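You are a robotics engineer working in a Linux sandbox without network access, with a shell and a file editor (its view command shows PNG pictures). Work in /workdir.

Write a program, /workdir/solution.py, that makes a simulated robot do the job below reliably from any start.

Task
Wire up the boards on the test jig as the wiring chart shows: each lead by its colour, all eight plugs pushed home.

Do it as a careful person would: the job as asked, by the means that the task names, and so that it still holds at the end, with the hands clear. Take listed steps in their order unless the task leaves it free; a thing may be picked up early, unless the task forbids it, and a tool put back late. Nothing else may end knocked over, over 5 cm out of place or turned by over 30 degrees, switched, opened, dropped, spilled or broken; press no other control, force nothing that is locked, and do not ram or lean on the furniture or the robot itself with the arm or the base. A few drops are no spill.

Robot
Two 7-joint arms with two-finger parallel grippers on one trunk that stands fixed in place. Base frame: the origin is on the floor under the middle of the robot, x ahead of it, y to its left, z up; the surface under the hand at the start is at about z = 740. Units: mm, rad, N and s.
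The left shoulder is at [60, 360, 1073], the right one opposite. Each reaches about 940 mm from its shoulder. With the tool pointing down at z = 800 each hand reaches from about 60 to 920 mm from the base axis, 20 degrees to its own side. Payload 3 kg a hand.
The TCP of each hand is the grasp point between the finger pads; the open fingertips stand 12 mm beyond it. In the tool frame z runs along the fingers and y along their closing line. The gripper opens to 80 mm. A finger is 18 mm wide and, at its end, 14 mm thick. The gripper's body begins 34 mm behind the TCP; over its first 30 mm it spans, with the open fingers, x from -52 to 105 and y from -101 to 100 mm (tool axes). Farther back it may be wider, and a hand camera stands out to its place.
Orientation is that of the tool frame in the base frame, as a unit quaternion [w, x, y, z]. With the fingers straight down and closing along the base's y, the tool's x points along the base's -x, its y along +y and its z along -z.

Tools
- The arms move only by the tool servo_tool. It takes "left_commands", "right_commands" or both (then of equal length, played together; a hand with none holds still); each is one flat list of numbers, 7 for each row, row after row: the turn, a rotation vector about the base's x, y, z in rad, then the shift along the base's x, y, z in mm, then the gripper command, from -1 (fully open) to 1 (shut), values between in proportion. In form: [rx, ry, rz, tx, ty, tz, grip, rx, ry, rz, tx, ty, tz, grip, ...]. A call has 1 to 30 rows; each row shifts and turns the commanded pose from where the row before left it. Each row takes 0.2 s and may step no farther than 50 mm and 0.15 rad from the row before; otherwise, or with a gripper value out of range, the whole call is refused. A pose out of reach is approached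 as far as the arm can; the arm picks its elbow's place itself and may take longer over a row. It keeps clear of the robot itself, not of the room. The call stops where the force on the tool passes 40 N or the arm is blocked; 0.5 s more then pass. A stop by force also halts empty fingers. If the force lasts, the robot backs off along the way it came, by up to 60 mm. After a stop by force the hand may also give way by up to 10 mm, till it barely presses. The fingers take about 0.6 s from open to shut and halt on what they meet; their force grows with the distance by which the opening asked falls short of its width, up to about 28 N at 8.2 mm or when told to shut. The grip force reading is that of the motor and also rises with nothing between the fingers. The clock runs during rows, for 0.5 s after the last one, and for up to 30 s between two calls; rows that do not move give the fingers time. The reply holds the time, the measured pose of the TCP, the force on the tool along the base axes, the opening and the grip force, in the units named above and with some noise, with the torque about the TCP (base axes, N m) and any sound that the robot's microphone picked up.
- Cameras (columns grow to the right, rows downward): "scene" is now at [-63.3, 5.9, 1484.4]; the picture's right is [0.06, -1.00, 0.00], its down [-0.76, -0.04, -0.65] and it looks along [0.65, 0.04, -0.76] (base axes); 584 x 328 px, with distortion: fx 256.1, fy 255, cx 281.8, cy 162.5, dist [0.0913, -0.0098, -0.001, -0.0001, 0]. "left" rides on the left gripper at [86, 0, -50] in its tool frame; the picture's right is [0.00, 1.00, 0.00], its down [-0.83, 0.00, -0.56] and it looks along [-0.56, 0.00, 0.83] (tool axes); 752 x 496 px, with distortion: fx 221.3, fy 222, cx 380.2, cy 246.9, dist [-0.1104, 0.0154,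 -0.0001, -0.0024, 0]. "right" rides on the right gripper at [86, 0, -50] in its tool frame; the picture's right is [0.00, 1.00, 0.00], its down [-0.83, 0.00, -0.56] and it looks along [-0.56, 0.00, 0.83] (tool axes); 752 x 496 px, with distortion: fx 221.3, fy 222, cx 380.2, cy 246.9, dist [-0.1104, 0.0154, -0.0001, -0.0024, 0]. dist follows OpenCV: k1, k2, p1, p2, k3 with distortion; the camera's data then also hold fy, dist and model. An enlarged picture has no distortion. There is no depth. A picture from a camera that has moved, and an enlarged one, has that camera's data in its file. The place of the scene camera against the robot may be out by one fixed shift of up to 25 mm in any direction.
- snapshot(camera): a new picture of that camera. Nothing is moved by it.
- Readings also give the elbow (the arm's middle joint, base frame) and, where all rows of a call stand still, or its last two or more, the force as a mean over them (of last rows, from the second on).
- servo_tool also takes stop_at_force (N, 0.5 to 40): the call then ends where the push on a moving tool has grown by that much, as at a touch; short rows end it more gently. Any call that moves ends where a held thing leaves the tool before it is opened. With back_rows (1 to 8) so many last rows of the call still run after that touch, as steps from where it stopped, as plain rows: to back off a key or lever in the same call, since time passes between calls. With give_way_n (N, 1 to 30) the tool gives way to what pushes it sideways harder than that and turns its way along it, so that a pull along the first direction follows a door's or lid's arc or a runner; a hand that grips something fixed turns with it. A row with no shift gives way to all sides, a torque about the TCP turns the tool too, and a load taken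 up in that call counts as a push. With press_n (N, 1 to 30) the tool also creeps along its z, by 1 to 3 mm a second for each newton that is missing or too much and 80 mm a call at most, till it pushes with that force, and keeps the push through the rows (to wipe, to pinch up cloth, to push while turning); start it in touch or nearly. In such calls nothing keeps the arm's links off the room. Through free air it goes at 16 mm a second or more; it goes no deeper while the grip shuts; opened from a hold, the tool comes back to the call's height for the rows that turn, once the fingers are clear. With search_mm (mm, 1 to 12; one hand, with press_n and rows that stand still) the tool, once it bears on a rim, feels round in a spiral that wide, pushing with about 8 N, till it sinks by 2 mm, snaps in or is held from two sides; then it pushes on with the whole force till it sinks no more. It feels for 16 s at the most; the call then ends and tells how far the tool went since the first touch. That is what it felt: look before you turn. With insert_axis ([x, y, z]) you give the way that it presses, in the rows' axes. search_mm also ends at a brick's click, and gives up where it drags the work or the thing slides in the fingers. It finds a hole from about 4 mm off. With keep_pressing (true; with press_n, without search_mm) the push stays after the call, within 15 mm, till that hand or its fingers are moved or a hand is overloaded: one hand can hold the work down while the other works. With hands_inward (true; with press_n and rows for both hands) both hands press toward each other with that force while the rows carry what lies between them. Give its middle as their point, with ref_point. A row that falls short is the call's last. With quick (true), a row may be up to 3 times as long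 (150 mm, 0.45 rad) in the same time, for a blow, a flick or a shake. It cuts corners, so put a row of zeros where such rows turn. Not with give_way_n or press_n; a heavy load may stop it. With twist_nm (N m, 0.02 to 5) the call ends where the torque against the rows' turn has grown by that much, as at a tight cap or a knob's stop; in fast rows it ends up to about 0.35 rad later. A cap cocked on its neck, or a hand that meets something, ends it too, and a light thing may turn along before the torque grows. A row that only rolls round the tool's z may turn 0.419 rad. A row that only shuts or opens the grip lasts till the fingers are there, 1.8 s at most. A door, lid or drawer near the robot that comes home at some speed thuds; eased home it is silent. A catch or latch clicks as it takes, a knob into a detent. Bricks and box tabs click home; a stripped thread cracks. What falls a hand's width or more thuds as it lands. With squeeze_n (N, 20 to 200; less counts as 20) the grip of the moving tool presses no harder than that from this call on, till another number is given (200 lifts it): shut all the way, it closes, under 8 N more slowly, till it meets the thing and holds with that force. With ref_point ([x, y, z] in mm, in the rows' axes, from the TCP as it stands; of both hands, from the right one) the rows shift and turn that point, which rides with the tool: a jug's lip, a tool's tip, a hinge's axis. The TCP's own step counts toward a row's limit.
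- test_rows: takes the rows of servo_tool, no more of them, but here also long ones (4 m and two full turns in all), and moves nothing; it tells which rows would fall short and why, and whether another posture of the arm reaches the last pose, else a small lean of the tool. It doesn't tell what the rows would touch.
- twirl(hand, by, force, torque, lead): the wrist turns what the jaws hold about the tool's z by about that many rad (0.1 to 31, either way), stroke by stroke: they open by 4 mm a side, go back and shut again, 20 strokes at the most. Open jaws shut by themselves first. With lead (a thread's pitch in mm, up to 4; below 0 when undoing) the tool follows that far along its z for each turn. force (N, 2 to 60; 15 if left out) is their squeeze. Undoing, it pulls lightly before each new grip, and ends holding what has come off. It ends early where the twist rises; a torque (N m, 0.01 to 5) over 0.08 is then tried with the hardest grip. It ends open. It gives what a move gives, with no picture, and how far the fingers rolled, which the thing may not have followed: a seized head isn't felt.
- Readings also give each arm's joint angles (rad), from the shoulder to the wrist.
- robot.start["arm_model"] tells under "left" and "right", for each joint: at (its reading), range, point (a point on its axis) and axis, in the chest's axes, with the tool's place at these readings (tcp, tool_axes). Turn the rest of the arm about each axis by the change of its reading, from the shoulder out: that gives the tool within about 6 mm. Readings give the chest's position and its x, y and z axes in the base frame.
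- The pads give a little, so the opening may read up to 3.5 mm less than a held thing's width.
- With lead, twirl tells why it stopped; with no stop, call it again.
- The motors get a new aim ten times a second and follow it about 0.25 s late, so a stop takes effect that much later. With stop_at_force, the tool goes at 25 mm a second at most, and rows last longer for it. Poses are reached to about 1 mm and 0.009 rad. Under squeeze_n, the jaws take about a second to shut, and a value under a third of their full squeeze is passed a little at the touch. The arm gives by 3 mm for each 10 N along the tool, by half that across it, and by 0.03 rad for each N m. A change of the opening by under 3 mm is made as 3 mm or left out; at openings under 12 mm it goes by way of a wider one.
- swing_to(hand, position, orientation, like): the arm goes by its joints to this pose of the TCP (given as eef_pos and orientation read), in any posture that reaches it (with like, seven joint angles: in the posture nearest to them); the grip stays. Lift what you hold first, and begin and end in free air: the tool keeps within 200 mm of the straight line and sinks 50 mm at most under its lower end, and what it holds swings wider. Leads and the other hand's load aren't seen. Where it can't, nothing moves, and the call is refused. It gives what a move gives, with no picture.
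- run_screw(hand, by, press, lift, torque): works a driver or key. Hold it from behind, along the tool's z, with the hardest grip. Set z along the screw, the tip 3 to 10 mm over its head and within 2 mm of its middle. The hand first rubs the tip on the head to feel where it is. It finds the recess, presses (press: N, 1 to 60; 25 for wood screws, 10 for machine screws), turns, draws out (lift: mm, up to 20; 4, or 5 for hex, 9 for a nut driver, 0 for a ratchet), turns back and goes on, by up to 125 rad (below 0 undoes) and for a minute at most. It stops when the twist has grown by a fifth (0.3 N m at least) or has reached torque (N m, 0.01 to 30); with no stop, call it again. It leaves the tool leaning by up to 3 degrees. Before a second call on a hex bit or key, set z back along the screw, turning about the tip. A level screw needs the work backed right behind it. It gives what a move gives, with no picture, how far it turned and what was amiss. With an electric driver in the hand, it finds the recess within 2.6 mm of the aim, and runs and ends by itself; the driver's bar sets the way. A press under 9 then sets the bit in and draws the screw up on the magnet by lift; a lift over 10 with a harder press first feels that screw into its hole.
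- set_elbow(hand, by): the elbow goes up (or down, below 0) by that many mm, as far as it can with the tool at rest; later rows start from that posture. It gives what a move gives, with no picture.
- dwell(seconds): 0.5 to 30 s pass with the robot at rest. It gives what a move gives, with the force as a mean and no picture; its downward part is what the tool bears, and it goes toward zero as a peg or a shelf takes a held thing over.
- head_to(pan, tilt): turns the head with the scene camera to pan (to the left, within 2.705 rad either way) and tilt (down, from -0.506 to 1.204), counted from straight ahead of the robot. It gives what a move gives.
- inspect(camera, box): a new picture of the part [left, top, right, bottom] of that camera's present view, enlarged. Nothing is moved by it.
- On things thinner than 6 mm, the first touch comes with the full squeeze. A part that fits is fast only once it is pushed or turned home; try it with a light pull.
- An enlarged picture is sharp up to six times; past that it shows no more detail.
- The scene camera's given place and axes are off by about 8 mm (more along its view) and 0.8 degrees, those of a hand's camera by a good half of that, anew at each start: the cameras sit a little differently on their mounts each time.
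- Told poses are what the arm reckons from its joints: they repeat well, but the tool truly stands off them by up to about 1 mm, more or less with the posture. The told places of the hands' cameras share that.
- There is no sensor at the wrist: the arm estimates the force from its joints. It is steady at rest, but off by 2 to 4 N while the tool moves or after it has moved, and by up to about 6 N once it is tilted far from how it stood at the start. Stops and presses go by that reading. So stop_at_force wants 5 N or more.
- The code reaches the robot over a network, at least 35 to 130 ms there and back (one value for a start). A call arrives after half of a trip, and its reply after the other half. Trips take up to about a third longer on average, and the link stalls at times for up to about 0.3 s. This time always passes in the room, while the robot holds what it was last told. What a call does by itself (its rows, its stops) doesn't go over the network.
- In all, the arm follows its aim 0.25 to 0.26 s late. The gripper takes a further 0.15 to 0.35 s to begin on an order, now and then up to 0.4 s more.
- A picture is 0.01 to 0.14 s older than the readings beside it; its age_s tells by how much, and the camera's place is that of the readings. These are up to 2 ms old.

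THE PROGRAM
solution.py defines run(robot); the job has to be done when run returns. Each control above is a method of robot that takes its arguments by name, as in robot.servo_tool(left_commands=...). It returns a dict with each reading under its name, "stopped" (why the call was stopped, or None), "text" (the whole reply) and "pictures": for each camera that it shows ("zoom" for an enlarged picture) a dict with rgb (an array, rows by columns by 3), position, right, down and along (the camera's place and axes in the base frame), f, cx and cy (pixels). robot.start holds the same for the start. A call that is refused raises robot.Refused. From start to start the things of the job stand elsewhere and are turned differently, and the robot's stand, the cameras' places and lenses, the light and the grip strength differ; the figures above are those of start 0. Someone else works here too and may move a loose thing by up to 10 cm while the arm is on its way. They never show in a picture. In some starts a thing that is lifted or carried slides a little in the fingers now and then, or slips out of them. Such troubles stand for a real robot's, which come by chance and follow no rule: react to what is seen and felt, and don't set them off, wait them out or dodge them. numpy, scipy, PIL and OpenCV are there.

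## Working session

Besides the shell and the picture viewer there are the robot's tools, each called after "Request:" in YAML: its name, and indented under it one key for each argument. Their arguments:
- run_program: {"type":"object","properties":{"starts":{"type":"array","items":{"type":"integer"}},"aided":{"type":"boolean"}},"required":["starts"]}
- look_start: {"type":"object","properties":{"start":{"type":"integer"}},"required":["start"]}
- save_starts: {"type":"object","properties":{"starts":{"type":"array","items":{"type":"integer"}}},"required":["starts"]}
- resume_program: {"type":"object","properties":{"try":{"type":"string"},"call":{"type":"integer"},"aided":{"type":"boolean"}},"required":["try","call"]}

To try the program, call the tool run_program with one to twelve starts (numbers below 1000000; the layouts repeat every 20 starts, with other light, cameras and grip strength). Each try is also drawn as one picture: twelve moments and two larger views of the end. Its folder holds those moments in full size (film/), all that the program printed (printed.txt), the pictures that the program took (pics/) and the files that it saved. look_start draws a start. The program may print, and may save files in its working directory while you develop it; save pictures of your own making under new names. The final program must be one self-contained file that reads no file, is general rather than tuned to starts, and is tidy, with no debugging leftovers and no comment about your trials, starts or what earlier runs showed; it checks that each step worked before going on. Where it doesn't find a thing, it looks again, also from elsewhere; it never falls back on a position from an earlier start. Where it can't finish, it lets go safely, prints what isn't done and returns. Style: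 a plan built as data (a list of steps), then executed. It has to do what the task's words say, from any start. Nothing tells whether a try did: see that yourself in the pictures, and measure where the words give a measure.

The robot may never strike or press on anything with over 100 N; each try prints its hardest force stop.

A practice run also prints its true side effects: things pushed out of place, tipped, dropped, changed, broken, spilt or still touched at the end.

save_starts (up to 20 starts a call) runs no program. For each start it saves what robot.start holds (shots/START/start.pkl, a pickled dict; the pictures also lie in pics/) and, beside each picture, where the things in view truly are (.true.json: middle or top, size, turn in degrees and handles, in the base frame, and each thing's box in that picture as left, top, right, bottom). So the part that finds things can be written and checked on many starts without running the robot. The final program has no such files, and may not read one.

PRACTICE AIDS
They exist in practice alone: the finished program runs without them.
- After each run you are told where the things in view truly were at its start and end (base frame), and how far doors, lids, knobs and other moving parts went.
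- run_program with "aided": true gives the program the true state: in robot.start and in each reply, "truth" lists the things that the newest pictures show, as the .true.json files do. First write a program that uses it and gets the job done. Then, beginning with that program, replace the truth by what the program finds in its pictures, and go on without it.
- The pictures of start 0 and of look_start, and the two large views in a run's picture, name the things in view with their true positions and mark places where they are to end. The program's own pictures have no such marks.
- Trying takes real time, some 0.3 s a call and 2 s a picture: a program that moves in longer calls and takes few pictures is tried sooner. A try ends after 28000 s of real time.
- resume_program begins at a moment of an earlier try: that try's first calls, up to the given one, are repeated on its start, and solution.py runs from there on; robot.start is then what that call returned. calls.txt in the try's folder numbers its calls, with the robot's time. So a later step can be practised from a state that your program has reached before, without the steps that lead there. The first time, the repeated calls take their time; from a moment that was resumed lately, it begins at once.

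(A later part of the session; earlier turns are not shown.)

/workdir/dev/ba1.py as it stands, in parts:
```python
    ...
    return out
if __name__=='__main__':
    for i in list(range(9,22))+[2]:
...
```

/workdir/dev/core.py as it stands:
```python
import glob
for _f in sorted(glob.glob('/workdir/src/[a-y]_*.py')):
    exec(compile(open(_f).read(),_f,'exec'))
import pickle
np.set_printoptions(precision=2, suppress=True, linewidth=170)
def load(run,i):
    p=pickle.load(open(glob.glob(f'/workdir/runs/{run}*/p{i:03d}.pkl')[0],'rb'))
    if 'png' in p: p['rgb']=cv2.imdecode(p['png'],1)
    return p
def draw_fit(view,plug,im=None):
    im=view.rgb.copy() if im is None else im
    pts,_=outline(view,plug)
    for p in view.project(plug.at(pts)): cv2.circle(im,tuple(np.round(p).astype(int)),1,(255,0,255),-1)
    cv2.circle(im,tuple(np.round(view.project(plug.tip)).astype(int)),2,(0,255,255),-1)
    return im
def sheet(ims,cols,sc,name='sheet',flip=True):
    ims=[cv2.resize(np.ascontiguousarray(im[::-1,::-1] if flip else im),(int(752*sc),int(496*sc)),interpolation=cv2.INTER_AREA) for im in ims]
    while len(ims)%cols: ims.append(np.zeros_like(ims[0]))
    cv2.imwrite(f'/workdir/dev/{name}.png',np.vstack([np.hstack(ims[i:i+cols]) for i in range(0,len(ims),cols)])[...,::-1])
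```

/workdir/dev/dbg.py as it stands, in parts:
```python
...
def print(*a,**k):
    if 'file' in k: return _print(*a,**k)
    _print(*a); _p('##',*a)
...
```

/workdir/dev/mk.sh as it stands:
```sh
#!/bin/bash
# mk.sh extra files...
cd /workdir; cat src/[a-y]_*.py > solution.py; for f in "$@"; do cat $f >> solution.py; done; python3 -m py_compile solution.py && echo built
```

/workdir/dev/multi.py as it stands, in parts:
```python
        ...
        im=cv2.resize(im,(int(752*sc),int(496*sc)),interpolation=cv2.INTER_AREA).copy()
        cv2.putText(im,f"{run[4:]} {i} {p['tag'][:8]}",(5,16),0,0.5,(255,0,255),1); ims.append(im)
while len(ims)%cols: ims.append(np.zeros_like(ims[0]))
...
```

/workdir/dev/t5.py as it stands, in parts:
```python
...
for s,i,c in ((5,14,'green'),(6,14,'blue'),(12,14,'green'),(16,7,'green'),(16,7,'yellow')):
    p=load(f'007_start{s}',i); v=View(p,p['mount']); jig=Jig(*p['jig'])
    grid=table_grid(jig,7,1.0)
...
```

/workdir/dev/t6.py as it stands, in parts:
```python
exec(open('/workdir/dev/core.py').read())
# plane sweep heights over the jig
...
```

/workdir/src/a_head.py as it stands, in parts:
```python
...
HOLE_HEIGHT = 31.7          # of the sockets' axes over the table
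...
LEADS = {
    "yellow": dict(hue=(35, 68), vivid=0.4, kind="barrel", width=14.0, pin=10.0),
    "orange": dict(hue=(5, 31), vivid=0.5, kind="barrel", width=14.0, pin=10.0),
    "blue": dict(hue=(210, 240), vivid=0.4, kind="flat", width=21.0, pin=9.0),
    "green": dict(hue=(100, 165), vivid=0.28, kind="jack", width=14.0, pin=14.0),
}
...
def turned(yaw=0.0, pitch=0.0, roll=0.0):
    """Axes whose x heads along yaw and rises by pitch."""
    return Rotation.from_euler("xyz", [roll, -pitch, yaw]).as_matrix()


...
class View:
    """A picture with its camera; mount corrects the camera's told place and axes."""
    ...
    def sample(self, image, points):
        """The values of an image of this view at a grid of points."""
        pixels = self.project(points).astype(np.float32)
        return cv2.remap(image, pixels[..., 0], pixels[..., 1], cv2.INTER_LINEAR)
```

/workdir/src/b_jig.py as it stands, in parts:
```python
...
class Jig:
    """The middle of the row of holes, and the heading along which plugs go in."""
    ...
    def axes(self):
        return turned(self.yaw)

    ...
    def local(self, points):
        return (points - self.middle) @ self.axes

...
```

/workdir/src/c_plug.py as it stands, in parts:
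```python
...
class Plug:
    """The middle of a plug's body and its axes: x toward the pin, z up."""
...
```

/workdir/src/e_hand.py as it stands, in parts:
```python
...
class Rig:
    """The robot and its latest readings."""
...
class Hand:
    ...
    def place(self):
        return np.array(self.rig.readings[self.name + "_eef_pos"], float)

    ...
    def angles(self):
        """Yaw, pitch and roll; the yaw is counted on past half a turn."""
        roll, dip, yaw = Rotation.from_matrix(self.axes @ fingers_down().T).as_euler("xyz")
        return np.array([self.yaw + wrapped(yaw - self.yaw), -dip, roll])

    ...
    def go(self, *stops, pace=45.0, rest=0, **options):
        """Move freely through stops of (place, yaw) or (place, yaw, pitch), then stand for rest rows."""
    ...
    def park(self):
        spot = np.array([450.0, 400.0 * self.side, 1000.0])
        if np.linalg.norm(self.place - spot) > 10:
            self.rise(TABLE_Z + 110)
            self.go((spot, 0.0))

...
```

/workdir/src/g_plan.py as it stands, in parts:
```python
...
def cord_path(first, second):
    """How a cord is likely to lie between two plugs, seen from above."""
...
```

View /workdir/dev/sheet.png

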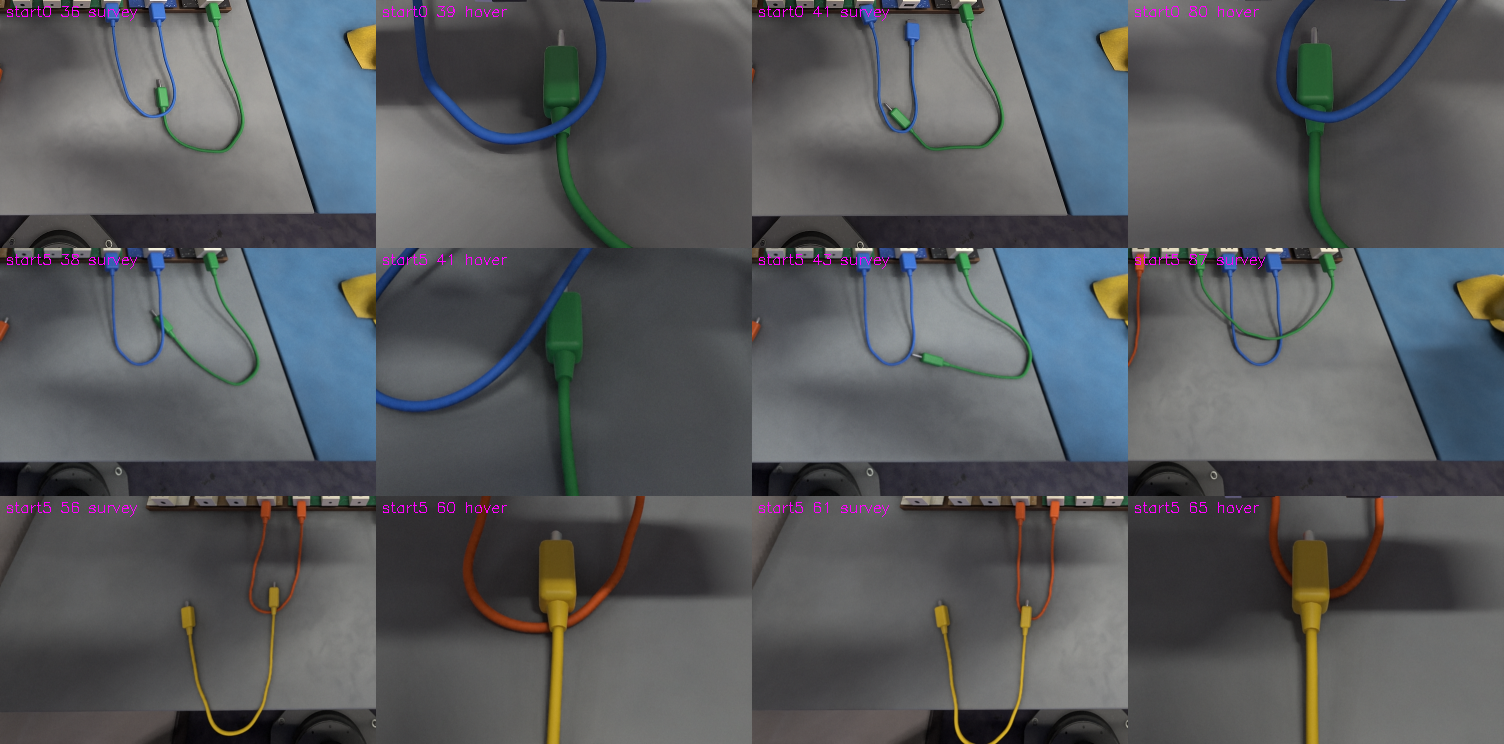

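```bash
cd /workdir; cat > dev/t7.py <<'E'
exec(open('/workdir/dev/core.py').read())
ims=[]
for s in (4,5,6,12,16,17):
    p=load(f'007_start{s}',7); v=View(p,p['mount']); jig=Jig(*p['jig'])
    x,y=np.meshgrid(np.arange(jig.middle[0]+100,jig.middle[0]-320,-2.0),np.arange(680,280,-2.0),indexing='ij')
    im=v.sample(v.rgb,np.stack([x,y,np.full_like(x,740)],-1)); im=np.clip(im*1.5,0,255).astype(np.uint8)
    for yy in (400,500,600): cv2.putText(im,str(yy),(int((680-yy)/2)-12,12),0,0.4,(255,0,255),1); cv2.line(im,(int((680-yy)/2),14),(int((680-yy)/2),30),(255,0,255))
    cv2.putText(im,f'{s}: {jig.middle[0]:.0f},{jig.middle[1]:.0f}',(5,200),0,0.5,(255,0,255),1); ims.append(im)
cv2.imwrite('dev/sheet.png',np.hstack(ims)[...,::-1])
E
python3 dev/t7.py; sed -n 119,124p runs/008_start0/calls.txt
cat > dev/e5.py <<'E'
def run(robot):
    rig=Rig(robot); h=rig.hands['left']
    def st(tag): r=rig.readings; print(tag,np.round(h.place),np.round(r['left_elbow']),np.round(r['left_joint angles'],2),r['stopped'],'leant' in r['text'])
    np.set_printoptions(suppress=True,linewidth=200)
    st('start')
    h.park(); st('parked')
    h.go((np.array([570,35,1000.]),0,-0.25),rest=2); st('survey')
    rig.readings=robot.set_elbow(hand='left',by=100); st('elbow up')
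    for y in (120,200,270,330):
        h.go((np.array([570+y/4,y,1000-y/2]),0,0),rest=2); st('move')
    rig.readings=robot.dwell(seconds=3); st('dwell')
    rig.readings=robot.set_elbow(hand='left',by=100); st('elbow up')
    h.go((np.array([570,35,1000.]),0,-0.25),rest=2); st('survey')
    rig.readings=robot.set_elbow(hand='left',by=100); st('elbow up')
    rig.readings=robot.set_elbow(hand='left',by=-10); st('elbow down')
    print(robot.start['arm_model']['left'])
E
cd dev; ./mk.sh dev/e5.py
```

```text
119 175.0 s servo_tool
120 175.1 s inspect
121 176.8 s inspect
122 180.9 s servo_tool
123 182.8 s servo_tool
124 185.2 s servo_tool
built
```

View /workdir/dev/sheet.png

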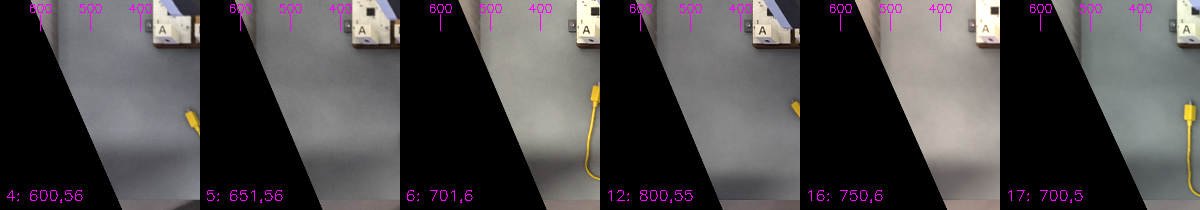

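Request:
run_program:
  starts: [0]
  aided: true

```text
start 0: the program ran to its end; ended at 21 s after 12 calls; force stops 0; side effects: none; picture: runs/009_start0/film.png
truly, at the start (base frame, mm): yellow lead middle [549.0, 216.0, 743.0]; yellow plug middle [626.0, 288.0, 747.0], turned -67.0 degrees; yellow plug middle [654.0, 221.0, 747.0], turned -67.0 degrees; orange lead middle [494.0, 133.0, 743.0]; orange plug middle [599.0, 154.0, 747.0], turned -95.0 degrees; orange plug middle [584.0, 85.0, 747.0], turned -98.0 degrees; blue lead middle [494.0, -67.0, 743.0]; blue plug middle [599.0, -75.0, 747.0], turned -115.0 degrees; blue plug middle [569.0, -141.0, 747.0], turned -115.0 degrees; green lead middle [447.0, -214.0, 743.0]; green plug middle [552.0, -196.0, 747.0], turned -100.0 degrees; green plug middle [540.0, -267.0, 747.0], turned -100.0 degrees; cloth middle [599.0, -576.0, 760.0], its own corners [[507.0, -542.0, 753.0], [544.0, -590.0, 741.0], [655.0, -671.0, 743.0], [600.0, -502.0, 741.0]], 23% lying open; wiring chart middle [895.0, -14.0, 873.0], turned -90.0 degrees
truly, at the end (base frame, mm): yellow lead middle [549.0, 216.0, 743.0]; yellow plug middle [626.0, 288.0, 747.0], turned -67.0 degrees; yellow plug middle [654.0, 221.0, 747.0], turned -67.0 degrees; orange lead middle [494.0, 133.0, 743.0]; orange plug middle [599.0, 154.0, 747.0], turned -95.0 degrees; orange plug middle [584.0, 85.0, 747.0], turned -98.0 degrees; blue lead middle [494.0, -67.0, 743.0]; blue plug middle [599.0, -75.0, 747.0], turned -115.0 degrees; blue plug middle [569.0, -141.0, 747.0], turned -115.0 degrees; green lead middle [447.0, -214.0, 743.0]; green plug middle [552.0, -196.0, 747.0], turned -100.0 degrees; green plug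 middle [540.0, -267.0, 747.0], turned -100.0 degrees; wiring chart middle [895.0, -14.0, 873.0], turned -90.0 degrees; cloth middle [599.0, -576.0, 760.0], its own corners [[507.0, -542.0, 753.0], [544.0, -590.0, 741.0], [655.0, -671.0, 743.0], [600.0, -502.0, 741.0]], 23% lying open
start [ 600.  269. 1099.] [ 135.  347. 1391.] [ 0.12 -0.02  0.04  2.02  0.    1.14  0.17] None False
parked [ 450.  399. 1000.] [  18.  369. 1397.] [ 0.   -0.38 -0.1   2.67 -0.05  0.85 -0.06] None False
survey [ 570.   36. 1000.] [ 233.  282. 1338.] [0.32 0.37 0.23 1.73 0.05 1.27 0.53] None False
elbow up [ 570.   36. 1000.] [ 233.  282. 1339.] [0.32 0.37 0.23 1.73 0.05 1.27 0.53] None False
move [600. 120. 940.] [ 219.  303. 1353.] [ 0.27  0.29  0.16  2.05 -0.06  0.81  0.46] None False
move [620. 200. 900.] [ 238.  320. 1344.] [ 0.17  0.34  0.11  2.1  -0.06  0.71  0.31] None False
move [637. 270. 865.] [ 260.  338. 1330.] [ 0.08  0.41  0.08  2.09 -0.04  0.64  0.18] None False
move [653. 330. 835.] [ 281.  355. 1313.] [ 0.01  0.49  0.04  2.05 -0.04  0.6   0.09] None False
dwell [652. 330. 835.] [ 281.  355. 1313.] [ 0.01  0.49  0.04  2.05 -0.04  0.6   0.09] None False
elbow up [652. 330. 835.] [ 281.  355. 1313.] [ 0.01  0.49  0.04  2.05 -0.04  0.6   0.09] None False
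survey [ 570.   34. 1000.] [ 233.  282. 1339.] [0.32 0.37 0.23 1.73 0.05 1.26 0.53] None False
elbow up [ 570.   34. 1000.] [ 233.  282. 1339.] [0.32 0.37 0.23 1.73 0.05 1.26 0.53] None False
elbow down [ 570.   35. 1000.] [ 251.  312. 1333.] [ 0.01  0.42  0.6   1.73 -0.1   1.26  0.63] None False
{'at': [0.12427, -0.0199, 0.04363, 2.01935, -0.00052, 1.14057, 0.17017], 'range': [[-2.86234, 2.86234], [-1.72788, 1.72788], [-2.86234, 2.86234], [0.10472, 3.03687], [-2.86234, 2.86234], [-0.57596, 3.12414], [-3.64774, 2.07694]], 'point': [[60.0, 360.0, 0.0], [60.0, 360.0, 0.0], [53.8, 360.8, 315.9], [135.1, 347.0, 317.6], [513.3, 283.0, 233.0], [513.3, 283.0, 233.0], [600.2, 268.4, 126.1]], 'axis': [[0.0, 0.0, -1.0], [0.124, 0.9923, 0.0], [0.0197, -0.0025, -0.9998], [0.1671, 0.9859, 0.0009], [-0.8967, 0.1516, 0.4158], [0.1673, 0.9859, 0.0013], [-0.0016, -0.001, 1.0]], 'slides': [False, False, False, False, False, False, False], 'tcp': [600.3, 268.5, 26.1], 'tool_axes': [[-1.0, -0.0021, -0.0016], [-0.0021, 1.0, 0.001], [0.0016, 0.001, -1.0]]}
```

```bash
cd /workdir; cat > dev/e5.py <<'E'
def run(robot):
    rig=Rig(robot); h=rig.hands['left']
    def st(tag): r=rig.readings; print(tag,np.round(h.place),round(h.angles[0],1),np.round(r['left_elbow']),np.round(r['left_joint angles'],1),r['stopped'],'leant' in r['text'],r['clock'])
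    def up(): rig.readings=robot.set_elbow(hand='left',by=100); st('   up')
    np.set_printoptions(suppress=True,linewidth=200)
    h.go((np.array([570,35,1000.]),0,-0.25),rest=2); up()
    for y,yaw in ((200,0.7),(200,1.4),(200,0),(200,-0.7),(200,-1.4),(200,0)):
        h.go((np.array([560,y,830.]),yaw,0),rest=2); st('move')
    up()
    h.go((np.array([560,200,830.]),-1.4,0),rest=2); st('move'); up()
    h.go((np.array([560,200,830.]),0,0),rest=2); st('move'); up()
    h.go((np.array([560,200,830.]),1.4,0),rest=2); st('move'); up()
    h.go((np.array([560,200,830.]),0,0),rest=2); st('move'); up()
    h.go((np.array([470,370,1080.]),0,0),rest=2); st('park'); up()
E
cd dev; ./mk.sh dev/e5.py
```

```text
built
```

Request:
run_program:
  starts: [0]
  aided: true

```text
start 0: the program ran to its end; ended at 39 s after 19 calls; force stops 0; side effects: none; picture: runs/010_start0/film.png
truly, at the start (base frame, mm): yellow lead middle [549.0, 216.0, 743.0]; yellow plug middle [626.0, 288.0, 747.0], turned -67.0 degrees; yellow plug middle [654.0, 221.0, 747.0], turned -67.0 degrees; orange lead middle [494.0, 133.0, 743.0]; orange plug middle [599.0, 154.0, 747.0], turned -95.0 degrees; orange plug middle [584.0, 85.0, 747.0], turned -98.0 degrees; blue lead middle [494.0, -67.0, 743.0]; blue plug middle [599.0, -75.0, 747.0], turned -115.0 degrees; blue plug middle [569.0, -141.0, 747.0], turned -115.0 degrees; green lead middle [447.0, -214.0, 743.0]; green plug middle [552.0, -196.0, 747.0], turned -100.0 degrees; green plug middle [540.0, -267.0, 747.0], turned -100.0 degrees; cloth middle [599.0, -576.0, 760.0], its own corners [[507.0, -542.0, 753.0], [544.0, -590.0, 741.0], [655.0, -671.0, 743.0], [600.0, -502.0, 741.0]], 23% lying open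; wiring chart middle [895.0, -14.0, 873.0], turned -90.0 degrees
truly, at the end (base frame, mm): yellow lead middle [549.0, 216.0, 743.0]; yellow plug middle [626.0, 288.0, 747.0], turned -67.0 degrees; yellow plug middle [654.0, 221.0, 747.0], turned -67.0 degrees; orange lead middle [494.0, 133.0, 743.0]; orange plug middle [599.0, 154.0, 747.0], turned -95.0 degrees; orange plug middle [584.0, 85.0, 747.0], turned -98.0 degrees; blue lead middle [494.0, -67.0, 743.0]; blue plug middle [599.0, -75.0, 747.0], turned -115.0 degrees; blue plug middle [569.0, -141.0, 747.0], turned -115.0 degrees; green lead middle [447.0, -214.0, 743.0]; green plug middle [552.0, -196.0, 747.0], turned -100.0 degrees; green plug middle [540.0, -267.0, 747.0], turned -100.0 degrees; cloth middle [599.0, -576.0, 760.0], its own corners [[507.0, -542.0, 753.0], [544.0, -590.0, 741.0], [655.0, -671.0, 743.0], [600.0, -502.0, 741.0]], 23% lying open; wiring chart middle [895.0, -14.0, 873.0], turned -90.0 degrees
   up [ 571.   35. 1000.] 0.0 [ 232.  280. 1339.] [0.3 0.4 0.2 1.7 0.1 1.3 0.5] None False 3.1
move [560. 200. 830.] 0.7 [ 239.  303. 1340.] [0.3 0.4 0.  2.3 0.  0.5 1. ] None False 5.5
move [560. 200. 830.] 1.4 [ 234.  288. 1340.] [ 0.4  0.4 -0.1  2.3  0.1  0.5  1.6] None False 7.7
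move [560. 200. 830.] 0.0 [ 243.  315. 1340.] [ 0.2  0.4  0.1  2.3 -0.1  0.5  0.4] None False 10.9
move [560. 200. 830.] -0.7 [ 247.  332. 1339.] [ 0.   0.4  0.2  2.3 -0.2  0.5 -0.3] None False 13.1
move [560. 200. 831.] -1.4 [ 251.  346. 1337.] [-0.1  0.4  0.4  2.3 -0.3  0.5 -0.9] None False 15.3
move [560. 200. 829.] -0.0 [ 243.  315. 1340.] [ 0.2  0.4  0.1  2.3 -0.1  0.5  0.4] None False 18.5
   up [560. 200. 829.] -0.0 [ 243.  315. 1340.] [ 0.2  0.4  0.1  2.3 -0.1  0.5  0.4] None False 19.4
move [560. 199. 830.] -1.4 [ 252.  345. 1337.] [-0.1  0.4  0.4  2.3 -0.3  0.5 -0.9] None False 22.6
   up [560. 199. 831.] -1.4 [ 252.  345. 1337.] [-0.1  0.4  0.4  2.3 -0.3  0.5 -0.9] None False 23.4
move [560. 201. 830.] -0.0 [ 242.  315. 1340.] [ 0.2  0.4  0.1  2.3 -0.1  0.5  0.4] None False 26.6
   up [560. 201. 830.] -0.0 [ 242.  315. 1340.] [ 0.2  0.4  0.1  2.3 -0.1  0.5  0.4] None False 27.6
move [560. 200. 830.] 1.4 [ 234.  286. 1340.] [ 0.5  0.4 -0.1  2.3  0.1  0.5  1.6] None False 30.7
   up [560. 200. 830.] 1.4 [ 234.  286. 1340.] [ 0.5  0.4 -0.1  2.3  0.1  0.5  1.6] None False 31.6
move [560. 200. 830.] 0.0 [ 243.  314. 1340.] [ 0.2  0.4  0.1  2.3 -0.1  0.5  0.4] None False 34.8
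   up [560. 200. 830.] 0.0 [ 243.  314. 1340.] [ 0.2  0.4  0.1  2.3 -0.1  0.5  0.4] None False 35.7
park [ 470.  369. 1080.] 0.0 [   4.  364. 1395.] [ 0.  -0.4 -0.   2.5 -0.   1.1 -0. ] None False 38.3
   up [ 470.  369. 1080.] 0.0 [   4.  364. 1395.] [ 0.  -0.4 -0.   2.5 -0.   1.1 -0. ] None False 39.2
```

```bash
cd /workdir; python3 - <<'E'
import pickle,glob,numpy as np
np.set_printoptions(suppress=True,linewidth=200)
for i in (1,6,41,42,44,58,60,62,67,69):
    s=pickle.load(open(f'/workdir/runs/008_start0/p{i:03d}.pkl','rb'))['state']
    print(i,np.round(s['left_eef_pos']),np.round(s['left_elbow']),np.round(s['left_joint angles'],2))
E
grep -A0 'call 123 \|call 183 ' runs/008_start0/log.txt | head -3; ls runs/008_start0/film
```

```text
1 [448.  69. 937.] [ 113.  314. 1392.] [ 0.19 -0.04  0.44  2.6  -0.7   0.34  1.27]
6 [690. 148. 854.] [ 317.  387. 1272.] [-0.3   0.7   0.64  1.89 -0.64  0.55  0.18]
41 [ 450.  400. 1000.] [  34.  261. 1383.] [-0.78 -0.48  0.69  2.65  0.38  0.91 -0.39]
42 [571.  35. 999.] [ 277.  347. 1317.] [-0.25  0.55  0.93  1.72 -0.3   1.3   0.76]
44 [655. 152. 820.] [ 326.  384. 1261.] [-0.28  0.74  0.65  1.86 -0.63  0.76  0.73]
58 [ 571.   35. 1000.] [ 269.  336. 1323.] [-0.18  0.5   0.84  1.72 -0.23  1.29  0.72]
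60 [ 572.   35. 1000.] [ 266.  333. 1325.] [-0.16  0.49  0.81  1.72 -0.21  1.28  0.7 ]
62 [692. 272. 820.] [ 318.  410. 1267.] [-0.35  0.71  0.52  1.84 -0.51  0.72  0.46]
67 [ 571.   35. 1001.] [ 262.  327. 1328.] [-0.12  0.47  0.76  1.73 -0.18  1.27  0.69]
69 [ 571.   36. 1000.] [ 258.  320. 1330.] [-0.06  0.45  0.69  1.73 -0.15  1.27  0.66]
  [call 123 left [581.8, 291.4, 894.5] F [-0.3, -0.1, 0.5] open 79.9 ['the left forearm leant on something, up to 38 N', 'stops so far: 1', 'stopped in row 7 (left hand): the arm was blocked; the commanded pose is now the measured one'] ]
--
  [call 183 left [641.4, 268.7, 860.8] F [0.7, -0.1, 0.6] open 79.4 ['the left forearm leant on something, up to 71 N', 'hardest press of base, trunk or arm so far: 33 N', 'stops so far: 2', 'stopped in row 9 (left hand): the arm was blocked (forearm on something outside); the commanded pose is now th'] ]
00_0s.png
01_26s.png
02_58s.png
03_81s.png
04_121s.png
05_155s.png
06_219s.png
07_276s.png
08_381s.png
09_475s.png
10_619s.png
11_681s.png
```

```bash
cd /workdir; cat > dev/paths.py <<'E'
exec(open('/workdir/dev/core.py').read())
import sys
W={'A':'yellow','C':'yellow','D':'orange','E':'orange','H':'blue','J':'blue','G':'green','K':'green'}
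def topdown(run,i):
    ps=[load(run+'/',j) if False else pickle.load(open(f'/workdir/runs/{run}/p{j:03d}.pkl','rb')) for j in (i,i+1)]
    for p in ps: p['rgb']=cv2.imdecode(p['png'],1)
    vs=[View(p,p['mount']) for p in ps]; jig=Jig(*ps[0]['jig'])
    a,l=np.meshgrid(np.arange(20,-330,-1.4),np.arange(370,-370,-1.4),indexing='ij')
    g=jig.middle+np.stack([a,l,np.full_like(a,8-HOLE_HEIGHT)],-1)@jig.axes.T
    im=np.where((l>0)[...,None],vs[0].sample(vs[0].rgb,g),vs[1].sample(vs[1].rgb,g)).copy()
    px=lambda q:tuple(int(v) for v in ((370-jig.local(np.append(q[:2],750))[1])/1.4,(20-jig.local(np.append(q[:2],750))[0])/1.4))
    return ps,vs,jig,im,px
if __name__=='__main__':
  ims=[]
  for a in sys.argv[2:]:
    run,ids=a.split(':')
    if ids=='all': ids=[int(f[-7:-4]) for f in sorted(glob.glob(f'/workdir/runs/{run}/p*.pkl')) if pickle.load(open(f,'rb'))['tag']=='survey'][::2]
    else: ids=list(map(int,ids.split(',')))
    for i in ids:
        ps,vs,jig,im,px=topdown(run,i)
        for c in LEADS:
            T=[Plug(c,np.array(t['centre']),turned(np.radians(t['yaw']+90))) for p in ps for t in (p['truth'] or []) if t['name']==c+' plug']
            U=[]
            for t in T:
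                if all(np.linalg.norm(t.place-u.place)>5 for u in U): U.append(t)
            if len(U)==2 and max(u.place[2] for u in U)>765:
                for q in cord_path(*U)[::2]: cv2.circle(im,px(q),1,(255,255,255),-1)
        cv2.putText(im,f'{run[4:]} {i}',(5,240),0,0.5,(255,0,255),1); ims.append(im)
  cols=int(sys.argv[1])
  while len(ims)%cols: ims.append(np.zeros_like(ims[0]))
  cv2.imwrite('/workdir/dev/sheet.png',np.vstack([np.hstack(ims[i:i+cols]) for i in range(0,len(ims),cols)])[...,::-1])
E
python3 dev/paths.py 3 008_start5:16,23,30,37,49,56,68,75,86 008_start0:21,28,35,51,67,95
```

```text
(no output)
```

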